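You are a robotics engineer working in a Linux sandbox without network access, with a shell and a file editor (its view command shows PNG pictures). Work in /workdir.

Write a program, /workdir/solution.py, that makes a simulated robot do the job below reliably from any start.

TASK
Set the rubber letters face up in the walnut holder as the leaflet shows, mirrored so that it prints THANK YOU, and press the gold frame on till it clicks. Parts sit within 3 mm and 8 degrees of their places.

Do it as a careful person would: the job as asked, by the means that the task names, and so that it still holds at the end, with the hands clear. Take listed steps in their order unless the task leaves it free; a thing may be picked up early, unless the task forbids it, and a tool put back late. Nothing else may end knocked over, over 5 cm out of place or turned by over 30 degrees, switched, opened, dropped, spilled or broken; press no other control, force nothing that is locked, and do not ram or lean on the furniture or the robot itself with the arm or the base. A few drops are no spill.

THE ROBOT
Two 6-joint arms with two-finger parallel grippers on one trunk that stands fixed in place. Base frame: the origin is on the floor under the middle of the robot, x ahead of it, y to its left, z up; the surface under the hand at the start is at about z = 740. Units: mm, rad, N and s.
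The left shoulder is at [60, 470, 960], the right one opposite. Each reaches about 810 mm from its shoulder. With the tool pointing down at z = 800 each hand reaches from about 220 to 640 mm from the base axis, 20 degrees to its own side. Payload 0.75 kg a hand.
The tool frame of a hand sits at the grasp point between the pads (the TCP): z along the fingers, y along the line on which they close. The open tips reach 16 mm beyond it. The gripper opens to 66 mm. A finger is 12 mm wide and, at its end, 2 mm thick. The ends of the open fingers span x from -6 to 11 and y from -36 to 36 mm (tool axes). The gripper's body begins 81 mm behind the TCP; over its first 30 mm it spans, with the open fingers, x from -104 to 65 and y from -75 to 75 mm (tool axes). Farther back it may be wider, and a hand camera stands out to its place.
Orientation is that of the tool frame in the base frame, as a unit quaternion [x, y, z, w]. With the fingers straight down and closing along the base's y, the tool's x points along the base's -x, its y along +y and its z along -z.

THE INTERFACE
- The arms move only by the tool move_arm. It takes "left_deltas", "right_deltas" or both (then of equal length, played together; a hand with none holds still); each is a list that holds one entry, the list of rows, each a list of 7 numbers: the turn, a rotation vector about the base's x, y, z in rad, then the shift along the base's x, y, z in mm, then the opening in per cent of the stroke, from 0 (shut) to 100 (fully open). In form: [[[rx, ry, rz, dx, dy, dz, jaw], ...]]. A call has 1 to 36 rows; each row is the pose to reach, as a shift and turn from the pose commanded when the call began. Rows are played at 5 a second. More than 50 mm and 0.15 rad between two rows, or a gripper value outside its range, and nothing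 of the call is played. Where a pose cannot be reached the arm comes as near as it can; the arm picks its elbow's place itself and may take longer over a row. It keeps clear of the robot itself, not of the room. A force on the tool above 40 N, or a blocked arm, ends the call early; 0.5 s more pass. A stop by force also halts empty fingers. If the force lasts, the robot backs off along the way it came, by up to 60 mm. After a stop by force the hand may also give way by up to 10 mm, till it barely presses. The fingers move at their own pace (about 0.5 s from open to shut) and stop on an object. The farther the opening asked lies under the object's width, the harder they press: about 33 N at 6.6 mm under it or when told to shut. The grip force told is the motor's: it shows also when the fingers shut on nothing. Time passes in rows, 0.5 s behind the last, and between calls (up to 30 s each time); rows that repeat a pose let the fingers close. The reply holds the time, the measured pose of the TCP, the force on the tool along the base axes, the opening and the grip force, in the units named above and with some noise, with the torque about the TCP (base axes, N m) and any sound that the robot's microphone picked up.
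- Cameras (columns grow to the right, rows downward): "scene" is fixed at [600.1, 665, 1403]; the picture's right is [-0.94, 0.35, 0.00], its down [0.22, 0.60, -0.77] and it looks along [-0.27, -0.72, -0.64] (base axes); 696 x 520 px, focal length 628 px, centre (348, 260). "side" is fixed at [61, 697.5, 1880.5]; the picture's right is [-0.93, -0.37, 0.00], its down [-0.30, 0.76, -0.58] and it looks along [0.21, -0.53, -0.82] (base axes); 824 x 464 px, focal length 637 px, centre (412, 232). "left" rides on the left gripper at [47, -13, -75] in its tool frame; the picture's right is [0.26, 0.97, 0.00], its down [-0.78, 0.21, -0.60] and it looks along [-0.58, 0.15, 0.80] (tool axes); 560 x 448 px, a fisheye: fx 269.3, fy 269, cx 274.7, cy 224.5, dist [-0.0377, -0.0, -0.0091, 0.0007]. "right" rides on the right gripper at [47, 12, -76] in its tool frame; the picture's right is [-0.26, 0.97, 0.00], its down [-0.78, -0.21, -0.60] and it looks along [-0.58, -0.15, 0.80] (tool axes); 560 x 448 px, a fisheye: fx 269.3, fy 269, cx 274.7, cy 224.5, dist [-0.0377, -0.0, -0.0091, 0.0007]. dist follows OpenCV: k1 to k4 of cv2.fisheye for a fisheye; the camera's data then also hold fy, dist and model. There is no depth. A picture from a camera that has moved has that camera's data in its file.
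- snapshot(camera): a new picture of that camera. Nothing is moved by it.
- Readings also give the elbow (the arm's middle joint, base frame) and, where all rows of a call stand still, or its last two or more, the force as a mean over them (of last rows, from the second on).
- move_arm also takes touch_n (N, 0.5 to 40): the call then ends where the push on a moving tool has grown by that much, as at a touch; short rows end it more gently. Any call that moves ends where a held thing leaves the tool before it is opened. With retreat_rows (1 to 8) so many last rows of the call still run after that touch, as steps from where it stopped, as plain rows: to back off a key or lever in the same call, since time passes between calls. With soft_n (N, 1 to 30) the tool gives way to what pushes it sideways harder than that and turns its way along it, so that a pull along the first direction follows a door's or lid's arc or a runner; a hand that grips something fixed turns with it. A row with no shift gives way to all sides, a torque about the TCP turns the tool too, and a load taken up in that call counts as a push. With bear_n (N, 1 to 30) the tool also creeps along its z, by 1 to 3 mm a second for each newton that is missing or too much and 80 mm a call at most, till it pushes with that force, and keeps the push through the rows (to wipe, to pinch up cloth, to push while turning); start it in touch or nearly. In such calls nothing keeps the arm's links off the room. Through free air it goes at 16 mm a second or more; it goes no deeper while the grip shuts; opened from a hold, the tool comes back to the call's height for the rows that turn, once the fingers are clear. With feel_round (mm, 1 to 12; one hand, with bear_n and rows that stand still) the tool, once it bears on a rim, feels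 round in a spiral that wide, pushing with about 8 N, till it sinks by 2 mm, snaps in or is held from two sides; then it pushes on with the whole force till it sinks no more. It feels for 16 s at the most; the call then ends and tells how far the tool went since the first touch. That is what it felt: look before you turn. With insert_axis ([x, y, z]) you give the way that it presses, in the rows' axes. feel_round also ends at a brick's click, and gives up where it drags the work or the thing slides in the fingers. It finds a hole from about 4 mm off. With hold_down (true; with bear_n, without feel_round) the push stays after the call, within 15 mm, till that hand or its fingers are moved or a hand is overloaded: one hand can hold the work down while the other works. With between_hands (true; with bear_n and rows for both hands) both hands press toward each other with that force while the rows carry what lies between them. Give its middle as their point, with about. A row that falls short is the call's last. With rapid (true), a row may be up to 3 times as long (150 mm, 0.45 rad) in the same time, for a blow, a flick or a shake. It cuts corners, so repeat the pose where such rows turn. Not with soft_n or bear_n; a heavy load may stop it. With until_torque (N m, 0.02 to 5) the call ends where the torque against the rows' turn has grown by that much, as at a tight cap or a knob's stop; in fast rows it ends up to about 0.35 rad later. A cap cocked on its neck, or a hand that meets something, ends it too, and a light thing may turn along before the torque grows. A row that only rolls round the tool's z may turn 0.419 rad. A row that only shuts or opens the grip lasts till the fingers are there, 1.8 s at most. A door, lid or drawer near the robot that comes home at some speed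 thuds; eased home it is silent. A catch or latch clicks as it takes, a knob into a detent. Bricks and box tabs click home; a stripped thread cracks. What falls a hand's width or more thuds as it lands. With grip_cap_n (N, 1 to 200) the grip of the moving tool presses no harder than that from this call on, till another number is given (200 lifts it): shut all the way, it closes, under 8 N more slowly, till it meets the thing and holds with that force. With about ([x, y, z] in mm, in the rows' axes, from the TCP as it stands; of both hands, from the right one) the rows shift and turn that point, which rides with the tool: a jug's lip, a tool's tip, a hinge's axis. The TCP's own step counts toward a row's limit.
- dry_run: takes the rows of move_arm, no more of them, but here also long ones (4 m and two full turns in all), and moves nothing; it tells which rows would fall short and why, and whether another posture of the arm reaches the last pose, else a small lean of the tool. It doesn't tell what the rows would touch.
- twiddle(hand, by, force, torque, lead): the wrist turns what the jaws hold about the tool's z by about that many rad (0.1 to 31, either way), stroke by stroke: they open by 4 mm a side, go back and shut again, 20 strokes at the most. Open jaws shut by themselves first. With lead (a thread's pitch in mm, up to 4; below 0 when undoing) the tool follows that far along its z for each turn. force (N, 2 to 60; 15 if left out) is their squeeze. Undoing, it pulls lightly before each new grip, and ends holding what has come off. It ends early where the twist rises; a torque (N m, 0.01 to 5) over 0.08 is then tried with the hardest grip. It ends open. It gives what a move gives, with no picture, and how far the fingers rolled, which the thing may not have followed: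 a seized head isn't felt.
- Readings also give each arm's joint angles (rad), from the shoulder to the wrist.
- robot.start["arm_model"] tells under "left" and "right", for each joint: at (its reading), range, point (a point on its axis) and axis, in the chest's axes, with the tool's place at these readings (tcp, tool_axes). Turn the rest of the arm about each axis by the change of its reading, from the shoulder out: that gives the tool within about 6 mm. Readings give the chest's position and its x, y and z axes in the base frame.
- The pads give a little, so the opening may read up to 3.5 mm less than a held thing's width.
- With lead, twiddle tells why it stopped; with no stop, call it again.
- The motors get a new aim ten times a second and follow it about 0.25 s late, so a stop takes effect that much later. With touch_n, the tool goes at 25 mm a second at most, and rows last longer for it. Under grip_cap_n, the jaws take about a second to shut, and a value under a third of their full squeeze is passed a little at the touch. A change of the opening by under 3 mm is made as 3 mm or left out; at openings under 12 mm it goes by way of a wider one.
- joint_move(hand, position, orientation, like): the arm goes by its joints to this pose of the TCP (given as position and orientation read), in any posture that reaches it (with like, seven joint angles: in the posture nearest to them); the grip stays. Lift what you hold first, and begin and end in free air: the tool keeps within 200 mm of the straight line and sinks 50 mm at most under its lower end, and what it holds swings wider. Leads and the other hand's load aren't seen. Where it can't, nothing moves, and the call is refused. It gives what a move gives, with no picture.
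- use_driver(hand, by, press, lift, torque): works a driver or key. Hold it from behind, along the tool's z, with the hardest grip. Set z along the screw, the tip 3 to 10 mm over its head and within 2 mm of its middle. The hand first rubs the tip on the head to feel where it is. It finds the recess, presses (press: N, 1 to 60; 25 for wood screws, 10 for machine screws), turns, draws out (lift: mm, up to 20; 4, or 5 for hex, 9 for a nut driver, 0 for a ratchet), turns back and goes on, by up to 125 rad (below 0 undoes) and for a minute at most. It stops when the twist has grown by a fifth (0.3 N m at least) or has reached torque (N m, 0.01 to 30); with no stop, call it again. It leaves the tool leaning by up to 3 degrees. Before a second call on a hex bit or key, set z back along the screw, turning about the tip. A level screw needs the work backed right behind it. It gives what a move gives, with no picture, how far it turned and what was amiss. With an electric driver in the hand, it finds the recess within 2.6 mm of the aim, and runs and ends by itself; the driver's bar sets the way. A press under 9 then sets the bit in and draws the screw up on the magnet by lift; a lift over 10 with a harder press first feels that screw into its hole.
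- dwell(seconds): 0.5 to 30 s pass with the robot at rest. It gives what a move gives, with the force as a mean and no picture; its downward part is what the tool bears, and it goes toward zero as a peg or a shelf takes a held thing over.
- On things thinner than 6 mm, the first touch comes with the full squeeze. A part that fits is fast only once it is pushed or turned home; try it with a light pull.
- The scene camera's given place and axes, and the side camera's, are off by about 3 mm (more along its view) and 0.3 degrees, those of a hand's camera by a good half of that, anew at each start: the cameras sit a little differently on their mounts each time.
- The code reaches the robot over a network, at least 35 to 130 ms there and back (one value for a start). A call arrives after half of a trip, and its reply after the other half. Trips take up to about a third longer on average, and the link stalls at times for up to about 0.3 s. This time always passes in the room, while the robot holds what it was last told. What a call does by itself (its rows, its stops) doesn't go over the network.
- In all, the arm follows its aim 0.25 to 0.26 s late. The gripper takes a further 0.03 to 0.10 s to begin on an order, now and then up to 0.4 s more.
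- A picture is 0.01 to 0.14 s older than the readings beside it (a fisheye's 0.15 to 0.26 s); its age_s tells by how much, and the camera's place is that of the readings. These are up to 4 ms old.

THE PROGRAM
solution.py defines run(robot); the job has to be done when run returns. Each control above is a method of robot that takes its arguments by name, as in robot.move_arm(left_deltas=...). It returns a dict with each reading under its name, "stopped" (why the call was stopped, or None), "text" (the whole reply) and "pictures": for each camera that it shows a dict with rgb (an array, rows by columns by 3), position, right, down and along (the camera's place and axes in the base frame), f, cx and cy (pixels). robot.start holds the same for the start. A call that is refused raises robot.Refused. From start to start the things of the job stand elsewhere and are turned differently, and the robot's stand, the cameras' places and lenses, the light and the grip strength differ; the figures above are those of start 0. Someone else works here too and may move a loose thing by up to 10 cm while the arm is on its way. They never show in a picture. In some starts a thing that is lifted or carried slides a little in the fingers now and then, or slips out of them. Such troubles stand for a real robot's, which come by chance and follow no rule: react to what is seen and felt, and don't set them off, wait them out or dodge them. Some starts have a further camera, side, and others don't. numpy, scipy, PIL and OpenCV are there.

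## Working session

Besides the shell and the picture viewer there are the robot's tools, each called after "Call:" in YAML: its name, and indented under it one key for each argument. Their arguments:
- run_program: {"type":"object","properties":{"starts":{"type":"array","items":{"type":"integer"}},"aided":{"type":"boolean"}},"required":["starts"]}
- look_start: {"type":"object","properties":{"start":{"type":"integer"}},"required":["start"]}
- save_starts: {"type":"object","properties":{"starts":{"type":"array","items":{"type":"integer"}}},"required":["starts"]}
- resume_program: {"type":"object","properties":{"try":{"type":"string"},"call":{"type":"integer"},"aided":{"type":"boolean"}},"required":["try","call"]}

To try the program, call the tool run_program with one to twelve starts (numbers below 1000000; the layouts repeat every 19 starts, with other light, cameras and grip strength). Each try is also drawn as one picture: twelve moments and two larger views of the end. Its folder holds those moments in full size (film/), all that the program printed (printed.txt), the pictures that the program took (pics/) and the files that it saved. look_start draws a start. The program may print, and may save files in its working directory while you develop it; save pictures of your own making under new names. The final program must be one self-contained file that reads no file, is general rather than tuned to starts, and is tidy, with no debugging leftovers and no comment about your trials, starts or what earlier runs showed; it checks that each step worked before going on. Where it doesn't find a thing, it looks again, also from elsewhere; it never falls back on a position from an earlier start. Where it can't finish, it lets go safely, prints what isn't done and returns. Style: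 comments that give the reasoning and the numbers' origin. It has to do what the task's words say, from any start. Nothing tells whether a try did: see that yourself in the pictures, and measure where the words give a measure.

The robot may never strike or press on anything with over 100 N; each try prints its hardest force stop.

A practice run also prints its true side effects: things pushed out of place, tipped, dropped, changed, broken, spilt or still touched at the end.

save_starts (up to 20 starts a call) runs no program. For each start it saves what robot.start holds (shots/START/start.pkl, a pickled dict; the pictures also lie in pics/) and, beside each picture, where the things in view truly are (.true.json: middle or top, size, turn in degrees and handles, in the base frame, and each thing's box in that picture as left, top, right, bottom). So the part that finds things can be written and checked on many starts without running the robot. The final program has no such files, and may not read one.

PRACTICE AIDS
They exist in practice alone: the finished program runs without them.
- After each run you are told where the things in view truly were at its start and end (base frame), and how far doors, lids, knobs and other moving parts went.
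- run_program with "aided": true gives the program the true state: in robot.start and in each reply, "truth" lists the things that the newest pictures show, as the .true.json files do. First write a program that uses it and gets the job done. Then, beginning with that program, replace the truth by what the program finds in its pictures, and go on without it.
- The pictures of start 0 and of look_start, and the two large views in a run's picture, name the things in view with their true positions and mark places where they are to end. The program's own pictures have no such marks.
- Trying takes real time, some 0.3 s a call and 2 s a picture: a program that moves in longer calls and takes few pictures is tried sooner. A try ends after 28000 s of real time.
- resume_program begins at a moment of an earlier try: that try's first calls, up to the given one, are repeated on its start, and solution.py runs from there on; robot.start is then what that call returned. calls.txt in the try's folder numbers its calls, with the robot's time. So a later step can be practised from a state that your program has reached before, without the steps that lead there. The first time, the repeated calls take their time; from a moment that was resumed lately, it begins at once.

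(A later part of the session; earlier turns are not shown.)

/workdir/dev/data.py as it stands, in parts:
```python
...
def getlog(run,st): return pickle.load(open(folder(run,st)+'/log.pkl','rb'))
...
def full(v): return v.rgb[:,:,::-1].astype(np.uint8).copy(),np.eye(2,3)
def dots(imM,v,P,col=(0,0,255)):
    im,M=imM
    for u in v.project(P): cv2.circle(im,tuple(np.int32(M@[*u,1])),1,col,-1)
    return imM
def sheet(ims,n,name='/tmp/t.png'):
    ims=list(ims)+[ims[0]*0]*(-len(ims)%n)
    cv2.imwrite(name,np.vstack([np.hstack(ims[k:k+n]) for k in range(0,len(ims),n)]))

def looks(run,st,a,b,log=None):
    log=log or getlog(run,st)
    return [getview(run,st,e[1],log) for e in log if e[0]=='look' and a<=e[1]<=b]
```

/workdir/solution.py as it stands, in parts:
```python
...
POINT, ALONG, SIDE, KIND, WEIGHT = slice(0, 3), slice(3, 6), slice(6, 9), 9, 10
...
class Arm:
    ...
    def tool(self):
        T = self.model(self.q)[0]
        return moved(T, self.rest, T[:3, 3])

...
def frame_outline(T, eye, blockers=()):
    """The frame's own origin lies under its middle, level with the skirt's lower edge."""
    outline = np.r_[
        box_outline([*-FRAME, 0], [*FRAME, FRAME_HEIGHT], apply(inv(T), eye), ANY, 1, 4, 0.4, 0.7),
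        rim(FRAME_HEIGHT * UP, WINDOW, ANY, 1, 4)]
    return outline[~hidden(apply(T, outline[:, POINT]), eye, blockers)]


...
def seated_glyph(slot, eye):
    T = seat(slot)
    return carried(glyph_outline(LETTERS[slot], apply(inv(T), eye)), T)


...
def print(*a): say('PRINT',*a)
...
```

Call:
run_program:
  starts: [285,286,288,291,292,293,295,296,298,299,301,303]
  aided: true

```text
start 285: the program ran to its end; ended at 653 s after 330 calls; force stops 0; side effects: none; picture: runs/036_start285/film.png
truly, at the start (base frame, mm): letter t block middle [561.0, 209.0, 749.0], turned -174.0 degrees; letter h block middle [457.0, -151.0, 764.0], turned -112.0 degrees; letter a block middle [268.0, -237.0, 749.0], turned -151.0 degrees; letter n block middle [303.0, 148.0, 764.0], turned -114.0 degrees; letter k block middle [380.0, -219.0, 764.0], turned -53.0 degrees; maple leaf block middle [308.0, 304.0, 764.0], turned 88.0 degrees; letter y block middle [361.0, 82.0, 764.0], turned -126.0 degrees; letter o block middle [380.0, -179.0, 764.0], turned 87.0 degrees; letter u block middle [492.0, 214.0, 764.0], turned 97.0 degrees; gold retaining frame middle [505.0, 35.0, 757.0], turned -90.0 degrees; walnut stamp holder middle [420.0, 35.0, 765.0], turned -90.0 degrees; letter stamp board middle [420.0, 35.0, 749.0], turned -90.0 degrees; leaf-stamped t-shirt middle [448.0, -406.0, 770.0], its own corners (two of the hem, then the upper outer ends) [[467.0, -358.0, 742.0], [462.0, -423.0, 741.0], [465.0, -490.0, 741.0], [409.0, -344.0, 741.0]], the middle of its top edge [437.0, -459.0, 767.0], 21% lying open; leaflet middle [697.0, 111.0, 873.0], turned -88.0 degrees
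truly, at the end (base frame, mm): letter t block middle [420.0, -58.0, 782.0], turned -90.0 degrees; letter h block middle [420.0, -34.0, 782.0], turned -90.0 degrees; letter a block middle [420.0, -12.0, 782.0], turned -90.0 degrees; letter n block middle [420.0, 11.0, 782.0], turned 90.0 degrees; letter k block middle [420.0, 35.0, 782.0], turned -91.0 degrees; maple leaf block middle [420.0, 58.0, 782.0], turned -90.0 degrees; letter y block middle [421.0, 81.0, 782.0], turned -90.0 degrees; letter o block middle [420.0, 103.0, 782.0], turned -90.0 degrees; letter u block middle [421.0, 126.0, 782.0], turned -91.0 degrees; gold retaining frame middle [420.0, 34.0, 780.0], turned -90.0 degrees; leaf-stamped t-shirt middle [448.0, -406.0, 770.0], its own corners (two of the hem, then the upper outer ends) [[467.0, -358.0, 742.0], [462.0, -423.0, 741.0], [465.0, -490.0, 741.0], [409.0, -344.0, 741.0]], the middle of its top edge [437.0, -459.0, 767.0], 21% lying open; folded yellow t-shirt middle [410.0, -711.0, 750.0], turned -91.0 degrees; walnut stamp holder middle [420.0, 34.0, 765.0], turned -90.0 degrees; letter stamp board middle [420.0, 35.0, 749.0], turned -90.0 degrees

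start 286: the program ran to its end; ended at 898 s after 465 calls; force stops 0; side effects: none; picture: runs/036_start286/film.png
truly, at the start (base frame, mm): letter t block middle [270.0, 161.0, 749.0], turned 48.0 degrees; letter h block middle [526.0, -220.0, 764.0], turned 146.0 degrees; letter a block middle [362.0, -334.0, 764.0], turned -99.0 degrees; letter n block middle [371.0, -76.0, 764.0], turned 154.0 degrees; letter k block middle [515.0, -321.0, 764.0], turned 84.0 degrees; maple leaf block middle [301.0, -19.0, 764.0], turned 56.0 degrees; letter y block middle [397.0, 100.0, 764.0], turned 75.0 degrees; letter o block middle [373.0, -232.0, 764.0], turned -118.0 degrees; letter u block middle [566.0, 162.0, 749.0], turned 63.0 degrees; gold retaining frame middle [505.0, -65.0, 757.0], turned -90.0 degrees; walnut stamp holder middle [420.0, -65.0, 765.0], turned -90.0 degrees; letter stamp board middle [420.0, -65.0, 749.0], turned -90.0 degrees; leaflet middle [688.0, -104.0, 873.0], turned -91.0 degrees; leaf-stamped t-shirt middle [448.0, -506.0, 770.0], its own corners (two of the hem, then the upper outer ends) [[467.0, -458.0, 742.0], [462.0, -523.0, 741.0], [465.0, -590.0, 741.0], [409.0, -444.0, 741.0]], the middle of its top edge [437.0, -559.0, 767.0], 21% lying open
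truly, at the end (base frame, mm): letter t block middle [419.0, -157.0, 782.0], turned -90.0 degrees; letter h block middle [419.0, -134.0, 782.0], turned -90.0 degrees; letter a block middle [419.0, -111.0, 782.0], turned -90.0 degrees; letter n block middle [419.0, -88.0, 782.0], turned -90.0 degrees; letter k block middle [419.0, -65.0, 782.0], turned -90.0 degrees; maple leaf block middle [419.0, -42.0, 782.0], turned -90.0 degrees; letter y block middle [419.0, -19.0, 782.0], turned -90.0 degrees; letter o block middle [419.0, 4.0, 782.0], turned 90.0 degrees; letter u block middle [419.0, 27.0, 782.0], turned -90.0 degrees; gold retaining frame middle [420.0, -65.0, 780.0], turned -90.0 degrees; leaf-stamped t-shirt middle [448.0, -506.0, 770.0], its own corners (two of the hem, then the upper outer ends) [[467.0, -458.0, 742.0], [462.0, -523.0, 741.0], [465.0, -590.0, 741.0], [409.0, -444.0, 741.0]], the middle of its top edge [437.0, -559.0, 767.0], 21% lying open; walnut stamp holder middle [420.0, -65.0, 765.0], turned -90.0 degrees; letter stamp board middle [420.0, -65.0, 749.0], turned -90.0 degrees
truly, parts that move: door lever turns from 0 (shut) to 40 (open) degrees: -0 at the start, -0 to -0 on the way, -0 at the end

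start 288: the program ran to its end; ended at 672 s after 323 calls; force stops 0; side effects: none; picture: runs/036_start288/film.png
truly, at the start (base frame, mm): letter t block middle [520.0, 286.0, 764.0], turned 140.0 degrees; letter h block middle [480.0, -273.0, 752.0], turned 166.0 degrees; letter a block middle [318.0, -119.0, 764.0], turned 55.0 degrees; letter n block middle [301.0, -1.0, 764.0], turned -123.0 degrees; letter k block middle [432.0, -145.0, 764.0], turned -9.0 degrees; maple leaf block middle [278.0, 238.0, 749.0], turned -30.0 degrees; letter y block middle [337.0, 158.0, 764.0], turned -94.0 degrees; letter o block middle [414.0, -214.0, 764.0], turned 136.0 degrees; letter u block middle [345.0, 230.0, 764.0], turned 122.0 degrees; gold retaining frame middle [505.0, 35.0, 757.0], turned -90.0 degrees; walnut stamp holder middle [420.0, 35.0, 765.0], turned -90.0 degrees; letter stamp board middle [420.0, 35.0, 749.0], turned -90.0 degrees
truly, at the end (base frame, mm): letter t block middle [420.0, -57.0, 782.0], turned -90.0 degrees; letter h block middle [420.0, -34.0, 782.0], turned -90.0 degrees; letter a block middle [420.0, -12.0, 782.0], turned -90.0 degrees; letter n block middle [420.0, 11.0, 782.0], turned -90.0 degrees; letter k block middle [420.0, 35.0, 782.0], turned -90.0 degrees; maple leaf block middle [420.0, 57.0, 782.0], turned -90.0 degrees; letter y block middle [420.0, 80.0, 782.0], turned -90.0 degrees; letter o block middle [420.0, 103.0, 782.0], turned 90.0 degrees; letter u block middle [420.0, 126.0, 782.0], turned -90.0 degrees; gold retaining frame middle [420.0, 34.0, 780.0], turned -90.0 degrees; leaf-stamped t-shirt middle [448.0, -406.0, 770.0], its own corners (two of the hem, then the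 upper outer ends) [[467.0, -358.0, 742.0], [462.0, -423.0, 741.0], [465.0, -490.0, 741.0], [409.0, -344.0, 741.0]], the middle of its top edge [437.0, -459.0, 767.0], 21% lying open; folded yellow t-shirt middle [410.0, -711.0, 750.0], turned -91.0 degrees; walnut stamp holder middle [420.0, 34.0, 765.0], turned -90.0 degrees; letter stamp board middle [420.0, 35.0, 749.0], turned -90.0 degrees

start 291: the program ran to its end; ended at 609 s after 312 calls; force stops 0; side effects: none; picture: runs/036_start291/film.png
truly, at the start (base frame, mm): letter t block middle [502.0, 301.0, 764.0], turned 166.0 degrees; letter h block middle [314.0, -188.0, 764.0], turned -113.0 degrees; letter a block middle [469.0, -134.0, 764.0], turned 159.0 degrees; letter n block middle [346.0, 8.0, 764.0], turned 74.0 degrees; letter k block middle [318.0, -281.0, 754.0], turned 180.0 degrees; maple leaf block middle [326.0, 298.0, 764.0], turned 61.0 degrees; letter y block middle [351.0, 81.0, 764.0], turned -18.0 degrees; letter o block middle [415.0, -232.0, 764.0], turned -136.0 degrees; letter u block middle [530.0, 257.0, 764.0], turned 7.0 degrees; gold retaining frame middle [505.0, 35.0, 757.0], turned -90.0 degrees; walnut stamp holder middle [420.0, 35.0, 765.0], turned -90.0 degrees; letter stamp board middle [420.0, 35.0, 749.0], turned -90.0 degrees; leaflet middle [685.0, -26.0, 873.0], turned -92.0 degrees; leaf-stamped t-shirt middle [448.0, -406.0, 770.0], its own corners (two of the hem, then the upper outer ends) [[467.0, -358.0, 742.0], [462.0, -423.0, 741.0], [465.0, -490.0, 741.0], [409.0, -344.0, 741.0]], the middle of its top edge [437.0, -459.0, 767.0], 21% lying open
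truly, at the end (base frame, mm): letter t block middle [420.0, -57.0, 782.0], turned -90.0 degrees; letter h block middle [420.0, -34.0, 782.0], turned -90.0 degrees; letter a block middle [420.0, -11.0, 782.0], turned -90.0 degrees; letter n block middle [420.0, 11.0, 782.0], turned 90.0 degrees; letter k block middle [420.0, 35.0, 782.0], turned -90.0 degrees; maple leaf block middle [420.0, 57.0, 782.0], turned -90.0 degrees; letter y block middle [420.0, 81.0, 782.0], turned -90.0 degrees; letter o block middle [421.0, 104.0, 782.0], turned 90.0 degrees; letter u block middle [420.0, 126.0, 782.0], turned -90.0 degrees; gold retaining frame middle [420.0, 35.0, 780.0], turned -90.0 degrees; leaf-stamped t-shirt middle [448.0, -406.0, 770.0], its own corners (two of the hem, then the upper outer ends) [[467.0, -358.0, 742.0], [462.0, -423.0, 741.0], [465.0, -490.0, 741.0], [409.0, -344.0, 741.0]], the middle of its top edge [437.0, -459.0, 767.0], 21% lying open; folded yellow t-shirt middle [410.0, -710.0, 750.0], turned -91.0 degrees; walnut stamp holder middle [420.0, 35.0, 765.0], turned -90.0 degrees; letter stamp board middle [420.0, 35.0, 749.0], turned -90.0 degrees

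start 292: the program ran to its end; ended at 714 s after 341 calls; force stops 0; side effects: none; picture: runs/036_start292/film.png
truly, at the start (base frame, mm): letter t block middle [486.0, 266.0, 764.0], turned 25.0 degrees; letter h block middle [470.0, -142.0, 764.0], turned -21.0 degrees; letter a block middle [449.0, -271.0, 749.0], turned -149.0 degrees; letter n block middle [332.0, 287.0, 764.0], turned 103.0 degrees; letter k block middle [287.0, -221.0, 764.0], turned 132.0 degrees; maple leaf block middle [269.0, 302.0, 764.0], turned -54.0 degrees; letter y block middle [291.0, 149.0, 764.0], turned -179.0 degrees; letter o block middle [348.0, -170.0, 764.0], turned -154.0 degrees; letter u block middle [407.0, 257.0, 764.0], turned 144.0 degrees; gold retaining frame middle [455.0, 35.0, 757.0], turned -90.0 degrees; walnut stamp holder middle [370.0, 35.0, 765.0], turned -90.0 degrees; letter stamp board middle [370.0, 35.0, 749.0], turned -90.0 degrees; leaflet middle [623.0, -37.0, 873.0], turned -84.0 degrees
truly, at the end (base frame, mm): letter t block middle [370.0, -57.0, 782.0], turned -90.0 degrees; letter h block middle [370.0, -34.0, 782.0], turned -90.0 degrees; letter a block middle [370.0, -11.0, 782.0], turned -89.0 degrees; letter n block middle [370.0, 13.0, 782.0], turned -90.0 degrees; letter k block middle [370.0, 35.0, 782.0], turned -89.0 degrees; maple leaf block middle [370.0, 58.0, 782.0], turned -90.0 degrees; letter y block middle [370.0, 81.0, 782.0], turned -90.0 degrees; letter o block middle [370.0, 105.0, 782.0], turned 90.0 degrees; letter u block middle [370.0, 127.0, 782.0], turned -90.0 degrees; gold retaining frame middle [370.0, 35.0, 780.0], turned -90.0 degrees; leaf-stamped t-shirt middle [398.0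, -406.0, 770.0], its own corners (two of the hem, then the upper outer ends) [[417.0, -358.0, 742.0], [412.0, -423.0, 741.0], [415.0, -490.0, 741.0], [359.0, -344.0, 741.0]], the middle of its top edge [387.0, -459.0, 767.0], 21% lying open; folded yellow t-shirt middle [360.0, -711.0, 750.0], turned -91.0 degrees; walnut stamp holder middle [370.0, 35.0, 765.0], turned -90.0 degrees; letter stamp board middle [370.0, 35.0, 749.0], turned -90.0 degrees

start 293: the program ran to its end; ended at 644 s after 332 calls; force stops 0; side effects: none; picture: runs/036_start293/film.png
truly, at the start (base frame, mm): letter t block middle [365.0, -94.0, 764.0], turned -171.0 degrees; letter h block middle [581.0, -267.0, 764.0], turned -24.0 degrees; letter a block middle [411.0, -232.0, 764.0], turned 92.0 degrees; letter n block middle [364.0, -162.0, 764.0], turned -148.0 degrees; letter k block middle [410.0, -414.0, 749.0], turned 27.0 degrees; maple leaf block middle [472.0, 192.0, 752.0], turned -153.0 degrees; letter y block middle [438.0, 74.0, 764.0], turned 116.0 degrees; letter o block middle [472.0, -342.0, 764.0], turned 156.0 degrees; letter u block middle [420.0, 127.0, 764.0], turned 27.0 degrees; gold retaining frame middle [555.0, -115.0, 757.0], turned -90.0 degrees; walnut stamp holder middle [470.0, -115.0, 765.0], turned -90.0 degrees; letter stamp board middle [470.0, -115.0, 749.0], turned -90.0 degrees; leaflet middle [719.0, -218.0, 873.0], turned -90.0 degrees; leaf-stamped t-shirt middle [498.0, -556.0, 770.0], its own corners (two of the hem, then the upper outer ends) [[517.0, -508.0, 742.0], [512.0, -573.0, 741.0], [515.0, -640.0, 741.0], [459.0, -494.0, 741.0]], the middle of its top edge [487.0, -609.0, 767.0], 21% lying open
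truly, at the end (base frame, mm): letter t block middle [469.0, -208.0, 782.0], turned -90.0 degrees; letter h block middle [469.0, -185.0, 782.0], turned -90.0 degrees; letter a block middle [470.0, -161.0, 782.0], turned -90.0 degrees; letter n block middle [469.0, -138.0, 782.0], turned -90.0 degrees; letter k block middle [469.0, -115.0, 782.0], turned -90.0 degrees; maple leaf block middle [469.0, -93.0, 782.0], turned -90.0 degrees; letter y block middle [469.0, -69.0, 782.0], turned -90.0 degrees; letter o block middle [469.0, -47.0, 782.0], turned 90.0 degrees; letter u block middle [469.0, -24.0, 782.0], turned -90.0 degrees; gold retaining frame middle [470.0, -115.0, 780.0], turned -90.0 degrees; leaf-stamped t-shirt middle [498.0, -556.0, 770.0], its own corners (two of the hem, then the upper outer ends) [[517.0, -508.0, 742.0], [512.0, -573.0, 741.0], [515.0, -640.0, 741.0], [459.0, -494.0, 741.0]], the middle of its top edge [487.0, -609.0, 767.0], 21% lying open; walnut stamp holder middle [470.0, -115.0, 765.0], turned -90.0 degrees; letter stamp board middle [470.0, -115.0, 749.0], turned -90.0 degrees

start 295: the program ran to its end; ended at 850 s after 418 calls; force stops 0; side effects: none; picture: runs/036_start295/film.png
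truly, at the start (base frame, mm): letter t block middle [318.0, 209.0, 764.0], turned -78.0 degrees; letter h block middle [493.0, -303.0, 749.0], turned -125.0 degrees; letter a block middle [405.0, -190.0, 764.0], turned -75.0 degrees; letter n block middle [371.0, 182.0, 764.0], turned -131.0 degrees; letter k block middle [348.0, -143.0, 764.0], turned 15.0 degrees; maple leaf block middle [435.0, 176.0, 764.0], turned 102.0 degrees; letter y block middle [373.0, 130.0, 764.0], turned 33.0 degrees; letter o block middle [303.0, -267.0, 764.0], turned 31.0 degrees; letter u block middle [277.0, 176.0, 749.0], turned -6.0 degrees; gold retaining frame middle [505.0, -15.0, 757.0], turned -90.0 degrees; walnut stamp holder middle [420.0, -15.0, 765.0], turned -90.0 degrees; letter stamp board middle [420.0, -15.0, 749.0], turned -90.0 degrees; leaflet middle [690.0, 0.0, 873.0], turned -87.0 degrees; leaf-stamped t-shirt middle [448.0, -456.0, 770.0], its own corners (two of the hem, then the upper outer ends) [[467.0, -408.0, 742.0], [462.0, -473.0, 741.0], [465.0, -540.0, 741.0], [409.0, -394.0, 741.0]], the middle of its top edge [437.0, -509.0, 767.0], 21% lying open
truly, at the end (base frame, mm): letter t block middle [420.0, -106.0, 782.0], turned -90.0 degrees; letter h block middle [420.0, -83.0, 782.0], turned -90.0 degrees; letter a block middle [420.0, -60.0, 782.0], turned -90.0 degrees; letter n block middle [420.0, -37.0, 782.0], turned -89.0 degrees; letter k block middle [420.0, -14.0, 782.0], turned -90.0 degrees; maple leaf block middle [420.0, 9.0, 782.0], turned -90.0 degrees; letter y block middle [420.0, 32.0, 782.0], turned -90.0 degrees; letter o block middle [420.0, 55.0, 782.0], turned -90.0 degrees; letter u block middle [420.0, 78.0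, 782.0], turned -90.0 degrees; gold retaining frame middle [420.0, -14.0, 780.0], turned -90.0 degrees; leaf-stamped t-shirt middle [448.0, -456.0, 770.0], its own corners (two of the hem, then the upper outer ends) [[467.0, -408.0, 742.0], [462.0, -473.0, 741.0], [465.0, -540.0, 741.0], [409.0, -394.0, 741.0]], the middle of its top edge [437.0, -509.0, 767.0], 21% lying open; walnut stamp holder middle [420.0, -14.0, 765.0], turned -90.0 degrees

start 296: the program ran to its end; ended at 592 s after 288 calls; force stops 0; side effects: none; picture: runs/036_start296/film.png
truly, at the start (base frame, mm): letter t block middle [279.0, 173.0, 764.0], turned 30.0 degrees; letter h block middle [471.0, -272.0, 749.0], turned 26.0 degrees; letter a block middle [459.0, -121.0, 764.0], turned 34.0 degrees; letter n block middle [276.0, 277.0, 764.0], turned 138.0 degrees; letter k block middle [278.0, -162.0, 764.0], turned 56.0 degrees; maple leaf block middle [292.0, 15.0, 764.0], turned 153.0 degrees; letter y block middle [363.0, 205.0, 764.0], turned -175.0 degrees; letter o block middle [309.0, -89.0, 764.0], turned 1.0 degrees; letter u block middle [506.0, 292.0, 754.0], turned -58.0 degrees; gold retaining frame middle [455.0, 35.0, 757.0], turned -90.0 degrees; walnut stamp holder middle [370.0, 35.0, 765.0], turned -90.0 degrees; letter stamp board middle [370.0, 35.0, 749.0], turned -90.0 degrees; leaflet middle [644.0, -50.0, 873.0], turned -93.0 degrees
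truly, at the end (base frame, mm): letter t block middle [370.0, -57.0, 782.0], turned -90.0 degrees; letter h block middle [370.0, -34.0, 782.0], turned -90.0 degrees; letter a block middle [370.0, -11.0, 782.0], turned -90.0 degrees; letter n block middle [370.0, 12.0, 782.0], turned 90.0 degrees; letter k block middle [370.0, 34.0, 782.0], turned -90.0 degrees; maple leaf block middle [370.0, 58.0, 782.0], turned -90.0 degrees; letter y block middle [370.0, 81.0, 782.0], turned -90.0 degrees; letter o block middle [370.0, 103.0, 782.0], turned -90.0 degrees; letter u block middle [370.0, 127.0, 782.0], turned -90.0 degrees; gold retaining frame middle [370.0, 35.0, 780.0], turned -90.0 degrees; leaf-stamped t-shirt middle [398.0, -406.0, 770.0], its own corners (two of the hem, then the upper outer ends) [[417.0, -358.0, 742.0], [412.0, -423.0, 741.0], [415.0, -490.0, 741.0], [359.0, -344.0, 741.0]], the middle of its top edge [387.0, -459.0, 767.0], 21% lying open; folded yellow t-shirt middle [360.0, -711.0, 750.0], turned -91.0 degrees; walnut stamp holder middle [370.0, 35.0, 765.0], turned -90.0 degrees; letter stamp board middle [370.0, 35.0, 749.0], turned -90.0 degrees
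truly, parts that move: door lever turns from 0 (shut) to 40 (open) degrees: -0 at the start, -0 to -0 on the way, -0 at the end

start 298: the program ran to its end; ended at 541 s after 294 calls; force stops 0; side effects: none; picture: runs/036_start298/film.png
truly, at the start (base frame, mm): letter t block middle [267.0, 127.0, 752.0], turned -93.0 degrees; letter h block middle [351.0, -144.0, 764.0], turned -54.0 degrees; letter a block middle [533.0, -234.0, 764.0], turned -153.0 degrees; letter n block middle [512.0, 173.0, 764.0], turned -52.0 degrees; letter k block middle [445.0, -248.0, 764.0], turned -3.0 degrees; maple leaf block middle [441.0, 186.0, 764.0], turned 122.0 degrees; letter y block middle [338.0, 68.0, 764.0], turned -155.0 degrees; letter o block middle [422.0, -159.0, 764.0], turned 45.0 degrees; letter u block middle [439.0, 249.0, 764.0], turned 116.0 degrees; gold retaining frame middle [505.0, -15.0, 757.0], turned -90.0 degrees; walnut stamp holder middle [420.0, -15.0, 765.0], turned -90.0 degrees; letter stamp board middle [420.0, -15.0, 749.0], turned -90.0 degrees; leaflet middle [671.0, 26.0, 873.0], turned -93.0 degrees; leaf-stamped t-shirt middle [448.0, -456.0, 770.0], its own corners (two of the hem, then the upper outer ends) [[467.0, -408.0, 742.0], [462.0, -473.0, 741.0], [465.0, -540.0, 741.0], [409.0, -394.0, 741.0]], the middle of its top edge [437.0, -509.0, 767.0], 21% lying open
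truly, at the end (base frame, mm): letter t block middle [420.0, -107.0, 782.0], turned -90.0 degrees; letter h block middle [420.0, -84.0, 782.0], turned -90.0 degrees; letter a block middle [420.0, -61.0, 782.0], turned -90.0 degrees; letter n block middle [420.0, -38.0, 782.0], turned -90.0 degrees; letter k block middle [419.0, -15.0, 782.0], turned -90.0 degrees; maple leaf block middle [419.0, 8.0, 782.0], turned -90.0 degrees; letter y block middle [419.0, 31.0, 782.0], turned -91.0 degrees; letter o block middle [419.0, 54.0, 782.0], turned -90.0 degrees; letter u block middle [419.0, 77.0, 782.0], turned -90.0 degrees; gold retaining frame middle [420.0, -15.0, 780.0], turned -90.0 degrees; leaf-stamped t-shirt middle [448.0, -456.0, 770.0], its own corners (two of the hem, then the upper outer ends) [[467.0, -408.0, 742.0], [462.0, -473.0, 741.0], [465.0, -540.0, 741.0], [409.0, -394.0, 741.0]], the middle of its top edge [437.0, -509.0, 767.0], 21% lying open

start 299: the program ran to its end; ended at 773 s after 365 calls; force stops 0; side effects: none; picture: runs/036_start299/film.png
truly, at the start (base frame, mm): letter t block middle [556.0, 263.0, 749.0], turned 27.0 degrees; letter h block middle [368.0, -203.0, 764.0], turned 88.0 degrees; letter a block middle [515.0, -179.0, 764.0], turned 70.0 degrees; letter n block middle [552.0, 308.0, 754.0], turned -156.0 degrees; letter k block middle [302.0, -259.0, 749.0], turned -125.0 degrees; maple leaf block middle [316.0, 301.0, 764.0], turned -141.0 degrees; letter y block middle [357.0, 157.0, 764.0], turned 10.0 degrees; letter o block middle [413.0, -202.0, 764.0], turned 66.0 degrees; letter u block middle [304.0, 157.0, 764.0], turned 7.0 degrees; gold retaining frame middle [505.0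, 35.0, 757.0], turned -90.0 degrees; walnut stamp holder middle [420.0, 35.0, 765.0], turned -90.0 degrees; letter stamp board middle [420.0, 35.0, 749.0], turned -90.0 degrees; leaf-stamped t-shirt middle [448.0, -406.0, 770.0], its own corners (two of the hem, then the upper outer ends) [[467.0, -358.0, 742.0], [462.0, -423.0, 741.0], [465.0, -490.0, 741.0], [409.0, -344.0, 741.0]], the middle of its top edge [437.0, -459.0, 767.0], 21% lying open
truly, at the end (base frame, mm): letter t block middle [421.0, -57.0, 782.0], turned -90.0 degrees; letter h block middle [421.0, -35.0, 782.0], turned -90.0 degrees; letter a block middle [421.0, -12.0, 782.0], turned -90.0 degrees; letter n block middle [420.0, 11.0, 782.0], turned 90.0 degrees; letter k block middle [421.0, 35.0, 782.0], turned -90.0 degrees; maple leaf block middle [421.0, 57.0, 782.0], turned -90.0 degrees; letter y block middle [421.0, 80.0, 782.0], turned -90.0 degrees; letter o block middle [421.0, 104.0, 782.0], turned -90.0 degrees; letter u block middle [421.0, 126.0, 782.0], turned -90.0 degrees; gold retaining frame middle [421.0, 34.0, 780.0], turned -90.0 degrees; leaf-stamped t-shirt middle [448.0, -406.0, 770.0], its own corners (two of the hem, then the upper outer ends) [[467.0, -358.0, 742.0], [462.0, -423.0, 741.0], [465.0, -490.0, 741.0], [409.0, -344.0, 741.0]], the middle of its top edge [437.0, -459.0, 767.0], 21% lying open; folded yellow t-shirt middle [410.0, -711.0, 750.0], turned -91.0 degrees; walnut stamp holder middle [421.0, 34.0, 765.0], turned -90.0 degrees; letter stamp board middle [420.0, 35.0, 749.0], turned -90.0 degrees
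truly, parts that move: door lever turns from 0 (shut) to 40 (open) degrees: -0 at the start, -0 to -0 on the way, -0 at the end

start 301: the program ran to its end; ended at 814 s after 376 calls; force stops 0; side effects: none; picture: runs/036_start301/film.png
truly, at the start (base frame, mm): letter t block middle [439.0, 287.0, 749.0], turned 87.0 degrees; letter h block middle [552.0, -314.0, 749.0], turned 128.0 degrees; letter a block middle [324.0, -137.0, 749.0], turned 113.0 degrees; letter n block middle [366.0, 116.0, 764.0], turned 57.0 degrees; letter k block middle [579.0, -155.0, 764.0], turned -129.0 degrees; maple leaf block middle [512.0, 193.0, 764.0], turned 54.0 degrees; letter y block middle [410.0, -24.0, 764.0], turned 89.0 degrees; letter o block middle [389.0, -173.0, 764.0], turned -165.0 degrees; letter u block middle [353.0, 73.0, 764.0], turned -4.0 degrees; gold retaining frame middle [560.0, 14.0, 757.0], turned 84.0 degrees; walnut stamp holder middle [470.0, -15.0, 765.0], turned -90.0 degrees; letter stamp board middle [470.0, -15.0, 749.0], turned -90.0 degrees; leaf-stamped t-shirt middle [498.0, -456.0, 770.0], its own corners (two of the hem, then the upper outer ends) [[517.0, -408.0, 742.0], [512.0, -473.0, 741.0], [515.0, -540.0, 741.0], [459.0, -394.0, 741.0]], the middle of its top edge [487.0, -509.0, 767.0], 21% lying open; leaflet middle [717.0, 60.0, 873.0], turned -92.0 degrees
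truly, at the end (base frame, mm): letter t block middle [471.0, -106.0, 782.0], turned -90.0 degrees; letter h block middle [471.0, -83.0, 782.0], turned -90.0 degrees; letter a block middle [471.0, -60.0, 782.0], turned -90.0 degrees; letter n block middle [471.0, -37.0, 782.0], turned 90.0 degrees; letter k block middle [471.0, -14.0, 782.0], turned -90.0 degrees; maple leaf block middle [471.0, 9.0, 782.0], turned -90.0 degrees; letter y block middle [471.0, 32.0, 782.0], turned -90.0 degrees; letter o block middle [471.0, 55.0, 782.0], turned 90.0 degrees; letter u block middle [471.0, 77.0, 782.0], turned -90.0 degrees; gold retaining frame middle [471.0, -14.0, 780.0], turned 90.0 degrees; leaf-stamped t-shirt middle [498.0, -456.0, 770.0], its own corners (two of the hem, then the upper outer ends) [[517.0, -408.0, 742.0], [512.0, -473.0, 741.0], [515.0, -540.0, 741.0], [459.0, -394.0, 741.0]], the middle of its top edge [487.0, -509.0, 767.0], 21% lying open

start 303: the program ran to its end; ended at 659 s after 333 calls; force stops 0; side effects: none; picture: runs/036_start303/film.png
truly, at the start (base frame, mm): letter t block middle [372.0, 80.0, 764.0], turned 81.0 degrees; letter h block middle [356.0, -233.0, 764.0], turned 155.0 degrees; letter a block middle [317.0, -316.0, 749.0], turned 146.0 degrees; letter n block middle [469.0, 90.0, 764.0], turned -174.0 degrees; letter k block middle [575.0, -339.0, 764.0], turned 42.0 degrees; maple leaf block middle [581.0, 106.0, 764.0], turned 3.0 degrees; letter y block middle [448.0, 38.0, 764.0], turned 85.0 degrees; letter o block middle [454.0, -317.0, 764.0], turned 146.0 degrees; letter u block middle [384.0, 132.0, 764.0], turned -141.0 degrees; gold retaining frame middle [555.0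, -115.0, 757.0], turned -90.0 degrees; walnut stamp holder middle [470.0, -115.0, 765.0], turned -90.0 degrees; letter stamp board middle [470.0, -115.0, 749.0], turned -90.0 degrees; leaflet middle [736.0, -171.0, 873.0], turned -82.0 degrees
truly, at the end (base frame, mm): letter t block middle [469.0, -207.0, 782.0], turned -90.0 degrees; letter h block middle [470.0, -184.0, 782.0], turned -90.0 degrees; letter a block middle [469.0, -162.0, 782.0], turned -90.0 degrees; letter n block middle [470.0, -138.0, 782.0], turned -90.0 degrees; letter k block middle [470.0, -115.0, 782.0], turned -90.0 degrees; maple leaf block middle [470.0, -92.0, 782.0], turned -90.0 degrees; letter y block middle [470.0, -69.0, 782.0], turned -90.0 degrees; letter o block middle [470.0, -46.0, 782.0], turned -90.0 degrees; letter u block middle [470.0, -23.0, 782.0], turned -90.0 degrees; gold retaining frame middle [470.0, -115.0, 780.0], turned -90.0 degrees; leaf-stamped t-shirt middle [498.0, -556.0, 770.0], its own corners (two of the hem, then the upper outer ends) [[517.0, -507.0, 742.0], [512.0, -573.0, 741.0], [515.0, -640.0, 741.0], [459.0, -493.0, 741.0]], the middle of its top edge [487.0, -609.0, 767.0], 21% lying open; walnut stamp holder middle [470.0, -115.0, 765.0], turned -90.0 degrees; letter stamp board middle [470.0, -115.0, 749.0], turned -90.0 degrees
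```

```bash
cd /workdir; for d in runs/036_start*; do echo "== $d"; grep -E " plan .*SEAT" $d/out.txt | awk '{printf "%s ",$3}'; echo; grep -E "PRINT|STOPPED|Traceback|SOUND|shut on" $d/out.txt | cut -c1-170; done
```

```text
== runs/036_start285
T H A N K leaf Y O U 
42      shut on 22.8
61      shut on 22.8
118      shut on 22.8
148      shut on 22.8
295      shut on 49.4
320    SOUND heard: snap
330 PRINT The stamp is set and closed.
== runs/036_start286
T H A N K leaf Y O U 
41      shut on 22.9
73 PRINT Looking again: T does not show.
111      shut on 22.9
318      shut on 49.0
398 PRINT Looking again: the frame does not go over the letters.
431      shut on 49.3
456    SOUND heard: snap
465 PRINT The stamp is set and closed.
== runs/036_start288
T H A N K leaf Y O U 
176      shut on 22.8
290      shut on 49.3
314    SOUND heard: snap
323 PRINT The stamp is set and closed.
== runs/036_start291
T H A N K leaf Y O U 
36      shut on 22.6
264      shut on 49.5
302    SOUND heard: snap
312 PRINT The stamp is set and closed.
== runs/036_start292
T H A N K leaf Y O U 
85      shut on 22.9
104      shut on 22.6
250 PRINT Looking again: the frame is not where it was.
293      shut on 49.1
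332    SOUND heard: snap
341 PRINT The stamp is set and closed.
== runs/036_start293
T H A N K leaf Y O U 
157      shut on 22.8
227      shut on 22.8
298      shut on 49.4
322    SOUND heard: snap
332 PRINT The stamp is set and closed.
== runs/036_start295
T H A A N K leaf Y O U 
82      shut on 22.8
127 PRINT Looking again: a block is not where it was.
163      shut on 22.8
199 PRINT Looking again: a block is not where it was.
371      shut on 49.4
408    SOUND heard: snap
418 PRINT The stamp is set and closed.
== runs/036_start296
T H A N K leaf Y O U 
63      shut on 22.7
254      shut on 49.4
277    SOUND heard: snap
288 PRINT The stamp is set and closed.
== runs/036_start298
T H A N K leaf Y O U 
259      shut on 49.5
283    SOUND heard: snap
294 PRINT The stamp is set and closed.
== runs/036_start299
T H A N N K leaf Y O U 
42      shut on 22.8
130 PRINT Looking again: a block is not where it was.
190      shut on 22.8
207      shut on 22.8
276      shut on 23.0
333      shut on 49.9
356    SOUND heard: snap
365 PRINT The stamp is set and closed.
== runs/036_start301
T H A N K leaf Y O U 
40      shut on 23.0
108      shut on 22.7
250      shut on 22.7
329      shut on 49.7
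366    SOUND heard: snap
376 PRINT The stamp is set and closed.
== runs/036_start303
T H A N K leaf Y O U 
81      shut on 22.7
141      shut on 22.7
221      shut on 22.9
233      shut on 22.7
302      shut on 49.4
324    SOUND heard: snap
333 PRINT The stamp is set and closed.
```

```bash
cd /workdir; sed -n 1,32p runs/036_start286/out.txt | cut -c1-230; echo ...; awk '$1>=305' runs/036_start286/out.txt | cut -c1-200; echo; echo == 295; awk '$1>=95 && $1<=235' runs/036_start295/out.txt | grep -v " load " | cut -c1-200; echo == 299; awk '$1>=100 && $1<=175' runs/036_start299/out.txt | grep -v " load " | cut -c1-200
```

```text
4      look left placed 10.8
5      look right placed 7.3
21      look right placed 3.6
29      lying [14, 18, 16] [-151.  230.   11.] 1.25 None [-150.  226.   10.] z[-0.9, 0.43, 0.01] yaw171
29      lying [16, 18, 12] [146. 230.  11.] 1.18 None [146. 228.   9.] z[0.92, 0.39, 0.01] yaw-4
29 scene 29s views 10 seated [] frame [85.6 -0.  10. ] leaflet [172.3 -37.1] doubt [] | O Y N H K A leaf None:[-150.  226.   10.] z[-0.9, 0.43, 0.01] yaw171 None:[146. 228.   9.] z[0.92, 0.39, 0.01] yaw-4
36      lying [34, 36, 32] [146.4 227.8   8.8] 1.27 None [146. 228.   9.] z[0.92, 0.38, 0.01] yaw52
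36 plan None [146. 228.   9.] z[0.92, 0.38, 0.01] yaw52 1s holds 7 -> left w24 tilts 10 9 cost 2.3 [-72.  80.  19.] z[-0.87, -0.5, 0.0] yaw-150
41      shut on 22.9
41   picked: calls 5 grip [-2.1  0.  -2.4] [ 0.  0. -0.] w 22.9
44   load [-0.2  0.2 -0.3] [ 0.1 -0.2 -0.4]
54      lying [54, 52, 50] [-71.4  80.1  19.2] 1.45 None [-71.  80.  19.] z[-0.87, -0.5, -0.01] yaw2
54 plan None [-71.  80.  19.] z[-0.87, -0.5, -0.01] yaw2 0s holds 28 -> left w18 tilts 43 39 cost 3.3 [-92. 100.  25.] z[-0.14, -0.08, 0.99] yaw-150
59   picked: calls 5 grip [-0.9  0.  -1.2] [ 0.  -0.1 -0. ] w 16.8
61   load [-0.7  0.1 -0.4] [ 0.1  0.1 -0.4]
70      look left NOT PLACED 0.0
73      lying [70, 73, 67] [-150.5  226.5    9.6] 0.34 None [-137.  210.   18.] z[-0.96, 0.01, -0.28] yaw-91
73 PRINT Looking again: T does not show.
81      look left placed 2.9
97      lying [86, 83, 95] [-148.  179.   11.] 1.10 None [-147.  175.    9.] z[-0.92, 0.4, 0.01] yaw162
97      lying [93, 95, 97] [ -61. -274.   11.] 1.38 A [ -58. -270.   24.] z[0.03, -0.0, 1.0] yaw-101
97 scene 17s views 10 seated [] frame [85.5  0.1 10.1] leaflet [172.3 -37.1] doubt [] | O U N Y leaf H K None:[-147.  175.    9.] z[-0.92, 0.4, 0.01] yaw162 A
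106      lying [106, 103, 100] [-147.5  174.6    9.1] 1.23 None [-147.  175.    9.] z[-0.91, 0.41, -0.01] yaw-37
106 plan None [-147.  175.    9.] z[-0.91, 0.41, -0.01] yaw-37 2s holds 12 -> left w24 tilts 0 0 cost 3.3 [-92. 160.  19.] z[-0.87, -0.5, 0.0] yaw-150
111      shut on 22.9
111   picked: calls 5 grip [ 0.8 -0.  -0.7] [-0.   0.1  0. ] w 22.9
113   load [-0.7  0.3  0.3] [ 0.8 -0.8  0.6]
124      lying [124, 119, 122] [-93.1 160.5  18.9] 1.46 None [-93. 160.  19.] z[-0.87, -0.5, 0.0] yaw99
124 plan None [-93. 160.  19.] z[-0.87, -0.5, 0.0] yaw99 0s holds 26 -> left w18 tilts 42 39 cost 4.5 [-72.  60.  25.] z[-0.08, -0.14, 0.99] yaw60
130   picked: calls 6 grip [-0.6 -0.  -0.4] [-0.  -0.1  0. ] w 16.8
132   load [-2.2  0.1  2.4] [-0.2  0.3  0.1]
136 plan T [-71.  63.  24.] z[-0.0, 0.01, 1.0] yaw59 0s holds 55 -> right w18 tilts 0 0 cost 0.0 SEAT
...
305   feed 10.8 feigned 0.0 ok calls 6 at [0.  0.2 1.2] F [1.  1.1 7.1]
313 holder [] (array([85. , -0.1, 10.8]), inf)
318      shut on 49.0
318   picked: calls 5 grip [ 1.8 -0.  -2.1] [-0.   0.2  0. ] w 49.0
320   load [ 0.2 -0.3  0. ] [ 0.1 -0.1  0. ]
322   load [-0.4 -0.1  0.6] [-0.  -0.2  0. ]
322   frame h inf [ 7.3 -3.5 71.9] [ 0.7 -1.  -1. ] true [12. -4. 71.] 2 [802.0, 821.0]
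332      look right placed 4.6
332   load [-0.1 -0.1 -0.3] [-0.1 -0.7  0.3]
332   frame h inf [ 3.4  5.5 54.6] [-0.5  0.6 -0.1] true [-3.  5. 55.] 2 [786.0, 803.0]
335   load [0.2 0.1 0. ] [ 0.1 -0.1 -0. ]
335   frame h 20.5 [ 0.5 -1.1 60. ] [-0.2  0.1 -0.5] true [-6. -1. 60.] 2 [791.0, 808.0]
345   load [-0.2 -0.2 -0.3] [-0.1 -1.7  0. ]
345   frame h inf [ 3.3  0.9 53.9] [ 0.3 -0.5 -0.1] true [-4.  0. 54.] 3 [784.0, 804.0]
348   load [ 0.4  0.1 -0.1] [ 0.1 -0.5 -0. ]
348   frame h 16.3 [-1.1 -2.4 55.3] [-0.5 -0.1  0.2] true [-7. -2. 59.] 3 [790.0, 808.0]
358      look right placed 4.7
358   load [-0.  -0.1 -0.2] [-0.2 -0.5  0.2]
358   frame h 11.3 [ 1.3  1.6 49.6] [-0.8  0.1 -0.6] true [-5.  3. 54.] 3 [784.0, 804.0]
361      look right placed 4.6
361   load [-0.   0.1  0. ] [-0. -0. -0.]
361   frame h 20.2 [ 0.2 -1.3 60.1] [-0.1  0.   0. ] true [-7.  0. 64.] 3 [795.0, 813.0]
371   load [-0.9 -0.1 -0.2] [-0.  -4.3  0.1]
371   frame h 11.0 [ 1.   1.  44.6] [-3.   0.8 -0.1] true [-4.  4. 49.] 5 [775.0, 804.0]
374      look right placed 6.9
374   load [0.7 0.1 0.2] [ 0.1 -0.2 -0.1]
374   frame h inf [ 4.7  1.5 64.2] [-0.4  0.5  0.1] true [-4.  2. 65.] 4 [795.0, 814.0]
384   load [ 0.4  0.  -0.2] [ 0.  -0.3  0.1]
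384   frame h inf [-2.4  1.7 50. ] [-0.4 -1.4 -0.5] true [-7.  3. 55.] 5 [784.0, 805.0]
387      look right placed 6.3
387   load [-0.3 -0.1 -0. ] [-0.   0.1  0. ]
387   frame h 21.3 [ 2.1 -2.2 60.5] [-0.2  1.1  0.1] true [-5. -1. 65.] 4 [796.0, 814.0]
397      look right NOT PLACED 0.0
397   load [-0.6 -0.  -0.4] [-0.  -3.4  0.2]
397   frame h inf [ 6.5 -0.5 42.8] [-2.  -0.2 -0.6] true [ 0.  2. 47.] 6 [773.0, 802.0]
398 PRINT Looking again: the frame does not go over the letters.
405      look right placed 3.7
407      look right placed 3.6
425 scene 50s views 10 seated [0, 1, 2, 3, 4, 5, 6, 7, 8] frame [76.3  0.7 10. ] leaflet [172.3 -37.1] doubt [] | 
431      shut on 49.3
431   picked: calls 6 grip [ 0.2 -0.  -2.3] [-0.   0.1  0. ] w 49.3
433   load [-0.6 -0.4 -0.1] [ 0.2 -0.1  0.3]
435   load [-0.6  0.   0.5] [ 0.1 -0.1  0. ]
435   frame h 19.5 [ 0.6 -1.3 59.4] [-0.   0.3 -0.3] true [ 0.  0. 60.] 0 [793.0, 808.0]
445   load [-0.   0.  -0.1] [ 0.1  1.2 -0.1]
445   frame h 0.8 [ 0.3 -1.  40.7] [-0.   0.2  0.1] true [-1.  0. 41.] 0 [774.0, 789.0]
447 laid [ 0.2 -1.1 33.7] 0.8
455   push 18 [ 0.5  0.6 55.9] [-7.5, -10.7, 11.3]
456    SOUND heard: snap
456   push 25 [ 0.4  0.4 54.9] [-8.6, -10.0, 7.6]
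457 pressed 10
462 holder [] (array([ 0.3, -0.7, 33.7]), np.float64(1.8))
465 PRINT The stamp is set and closed.
465 END cpu 186

== 295
99   picked: calls 5 grip [-1.3  0.  -0.2] [-0.   0.1 -0. ] w 16.8
105 plan None [  74. -290.    9.] z[-0.58, -0.81, -0.0] yaw-31 0s holds 0
105 plan None [  74. -290.    9.] z[-0.58, -0.81, -0.0] yaw-31 1s holds 21 -> right w18 tilts 1 0 cost 2.1 [-92.   0.  19.] z[-1.0, 0.0, 0.0] yaw180
111   picked: calls 6 grip [ 0.7  0.  -3. ] [ 0.  0. -0.] w 16.9
124      lying [124, 122, 120] [-90.8  -0.1  20.4] 1.32 None [-91.   1.  19.] z[-1.0, 0.03, 0.01] yaw-19
124 plan None [-91.   1.  19.] z[-1.0, 0.03, 0.01] yaw-19 0s holds 29 -> left w24 tilts 53 27 cost 3.6 [-92.   0.  25.] z[-0.14, -0.08, 0.99] yaw30
127 PRINT Looking again: a block is not where it was.
146      look right placed 4.0
148      look right placed 3.3
150      lying [144, 133, 135] [-88.   2.  21.] 1.27 None [-91.   1.  20.] z[-1.0, 0.04, -0.01] yaw-32
150 scene 11s views 10 seated [0] frame [85.7  0.2  9.8] leaflet [174.7   9.2] doubt [] | A N K U leaf Y O None:[-91.   1.  20.] z[-1.0, 0.04, -0.01] yaw-32
157      lying [157, 154, 152] [-91.    0.8  19.5] 1.32 None [-91.   1.  20.] z[-1.0, 0.05, 0.03] yaw-164
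157 plan None [-91.   1.  20.] z[-1.0, 0.05, 0.03] yaw-164 0s holds 29 -> left w24 tilts 52 27 cost 3.9 [-92.   0.  25.] z[-0.14, -0.08, 0.99] yaw-150
163      shut on 22.8
163   picked: calls 6 grip [-1.4 -0.  -1.3] [ 0. -0.  0.] w 22.8
172 plan H [-88.   2.  23.] z[0.0, -0.01, 1.0] yaw30 0s holds 76 -> right w18 tilts 8 8 cost 0.2 SEAT
183   picked: calls 11 grip [-0.5 -0.   0.6] [ 0.  -0.2  0. ] w 16.8
193   feed 12.5 feigned 0.0 ok calls 6 at [ 0.  -0.2 -0.5] F [2.8 1.9 6.6]
196 plan A [ -15. -176.   25.] z[-0.0, 0.0, 1.0] yaw-73 0s holds 54 -> right w18 tilts 8 8 cost 0.2 SEAT
199      look right placed 2.6
199 PRINT Looking again: a block is not where it was.
222      lying [216, 222, 203] [-97.  68.  21.] 1.32 U [-90.  63.  26.] z[-0.02, 0.02, 1.0] yaw29
222 scene 11s views 10 seated [0, 1] frame [85.4 -0.2 10.7] leaflet [174.7   9.2] doubt [] | N leaf Y K A O U
222 plan A [ -93. -201.   25.] z[-0.01, 0.0, 1.0] yaw-76 0s holds 55 -> right w18 tilts 0 0 cost 0.3 SEAT
228   picked: calls 6 grip [ 0.3  0.  -0. ] [ 0.  -0.1  0. ] w 16.8
== 299
105   feed 11.4 feigned 0.0 ok calls 6 at [-0.7 -0.   0.6] F [1.8 0.9 4. ]
108 plan A [  96. -215.   24.] z[0.0, 0.0, 1.0] yaw70 0s holds 42 -> right w18 tilts 8 8 cost 0.3 SEAT
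113   picked: calls 5 grip [ 0.1  0.  -0.4] [-0.   0.2  0. ] w 16.8
124   feed 11.5 feigned 0.0 ok calls 6 at [-0.3  0.1  0.5] F [1.8 1.7 3.8]
127 plan N [133. 275.  13.] z[0.0, 0.02, 1.0] yaw-156 0s holds 32 -> left w18 tilts 8 8 cost 0.2 SEAT
130 PRINT Looking again: a block is not where it was.
153      lying [149, 153, 140] [-115. -295.   11.] 1.08 None [-118. -295.    9.] z[-0.58, -0.81, -0.01] yaw10
153 scene 11s views 10 seated [0, 1, 2] frame [85.5 -0.5  9.8] leaflet [180.8  -4.5] doubt [] | Y O U N leaf None:[-118. -295.    9.] z[-0.58, -0.81, -0.01] yaw10
153 plan N [185. 255.  14.] z[-0.0, 0.0, 1.0] yaw23 0s holds 25 -> left w18 tilts 8 8 cost 0.3 SEAT
156      look left NOT PLACED 0.0
159   picked: calls 6 grip [-0.8  0.  -1.3] [ 0.  -0.2 -0. ] w 16.8
173   feed 12.0 feigned 0.0 ok calls 9 at [-0.2 -0.2 -0. ] F [ 2.9 -2.8  6.2]
```

```bash
cd /workdir; sed -n 905,965p solution.py | head -75; cd dev; cat > z1.py <<'E'
from data import *
log=getlog('036',286)
V=looks('036',286,313,362,log)
ims=[]
for v in V:
    im=full(v)
    if v.G is not None:
        T=v.tool@v.G
        dots(im,v,frame_outline(T,v.eye,[])[::2,POINT],(0,0,255))
    dots(im,v,np.concatenate([seated_glyph(k,v.eye)[::3,POINT] for k in range(9)]),(0,255,0))
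    cv2.putText(im[0],f'{v.n} {v.hand} {v.placed}',(5,20),0,.6,(255,0,0),2); ims.append(im[0])
    print(v.n,v.hand,v.placed,v.tool[:3,3],v.tool[:3,2],v.q)
sheet(ims[:9],3)
E
python3 z1.py
```

```text
def ground_outline(eye, seated=(), blockers=()):
    """Board, holder and the letters in it as seen from the eye. Shadows blur foot edges."""
    outline = np.concatenate([
        box_outline([*-HOLDER, BOARD_TOP], [*HOLDER, HOLDER_TOP], eye, BRIGHT, 1, 4, 0.3, 0.5),
        box_outline([*-BOARD, 0], [*BOARD, BOARD_TOP], eye, WARM, -1, 8, 0.3),
        *(seated_outline(slot, eye) if slot in seated else pocket_rim(slot) for slot in range(9))])
    blockers = [(HOLDER_BOX[0], HOLDER_BOX[1] - 0.1), *blockers]
    return outline[~hidden(outline[:, POINT], eye, blockers)]


def find_board(picture):
    """The board's pose in the base frame; None if the picture does not show it."""
    view = View(picture, camera_pose(picture))
    tops = np.r_[rim(HOLDER_TOP * UP, HOLDER, BRIGHT, 1, 14, 2.),
                 rim(BOARD_TOP * UP, BOARD, WARM, -1, 24)]
    places = grid(np.arange(280, 580, 7.), np.arange(-240, 240, 7.), [TABLE_Z])
    fits = []
    for T in sweep([view], tops, places, np.arange(-24, 25, 3) * DEG, 3):
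        fits.append(fit_outline(view, lambda T, eye: ground_outline(apply(inv(T), eye)),
                                T, T[:3, 3], np.diag([6, 6, 3, 0.006, 0.006, 0.03]) ** 2))
    fit = max(fits, key=lambda f: f.share * f.seen)
    if fit.share < 0.4:
        return None
    yaw = np.arctan2(fit.T[1, 0], fit.T[0, 0])
    return pose(rz(yaw), [*fit.T[:2, 3], TABLE_Z])


def place_view(arm, view, seated, blockers):
    """Puts a hand's view right by the board and holder in it; tells if that worked."""
    def outline_at(T, eye):
        return ground_outline(apply(inv(T), eye), seated, blockers)

    start, pivot, cov = np.eye(4), arm.tool[:3, 3], arm.doubt()
    lost = np.trace(cov[:3, :3]) > 3 ** 2
    fit = refine([view], outline_at, start, start, pivot, cov)
    for attempt in range(6):
        if fit.share > 0.6 and (attempt > 2 or not lost):
            break
        # The board lies loose, so it may have been nudged since the last picture.
        other = fit_outline(view, outline_at, start, pivot, cov + attempt * spread(1.2, 0.25))
        fit = max(fit, other, key=lambda f: f.share * f.seen)
    if fit.share < 0.37 or fit.seen < 15:
        return False
    view.T = inv(fit.T) @ view.T
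    arm.learn(view.T @ inv(arm.mount), fit.info)
    return True


def place_by_letters(arm, view, blockers):
    """The holder has a millimetre or two of play between its cleats. While the frame
    hides it, only the letters in the frame's window tell where it stands."""
    glyphs = np.concatenate([seated_glyph(slot, view.eye) for slot in range(9)])
    glyphs = glyphs[~hidden(glyphs[:, POINT], view.eye, blockers)]
    fit = fit_outline(view, lambda T, eye: glyphs, np.eye(4), arm.tool[:3, 3],
                      spread(1.2, [0.15, 0.15, 0.4]), (5, 3, 2))
    if fit.share > 0.5:
        view.T = inv(fit.T) @ view.T
        arm.correct(view.T @ inv(arm.mount))

313 right True [  2.9  -56.15 139.99] [ 0.01  0.   -1.  ] [0.76 0.58 1.33 0.02 1.22 1.88]
315 right True [86.68 -6.13 55.96] [-0.01  0.14 -0.99] [0.68 1.02 0.79 0.15 1.24 2.28]
320 right True [45.71 -9.11 79.42] [ 0.    0.14 -0.99] [0.73 0.83 1.09 0.13 1.13 2.33]
322 right True [  7.38 -10.6   82.3 ] [ 0.02  0.15 -0.99] [0.78 0.71 1.31 0.13 1.   2.39]
332 right True [ 3.93 -1.35 64.77] [-0.01  0.14 -0.99] [0.81 0.74 1.31 0.12 0.97 2.39]
335 right True [ 0.73 -8.17 70.16] [ 0.    0.15 -0.99] [0.8  0.71 1.36 0.12 0.94 2.39]
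345 right True [ 3.72 -6.22 63.58] [ 0.01  0.19 -0.98] [0.79 0.71 1.39 0.15 0.88 2.35]
348 right True [-0.39 -8.84 69.23] [ 0.    0.18 -0.98] [0.8  0.69 1.4  0.15 0.9  2.35]
358 right True [ 2.31 -4.58 63.39] [-0.    0.18 -0.98] [0.8  0.71 1.38 0.15 0.89 2.36]
361 right True [ 0.79 -7.79 73.53] [-0.    0.2  -0.98] [0.79 0.68 1.41 0.16 0.89 2.34]
```

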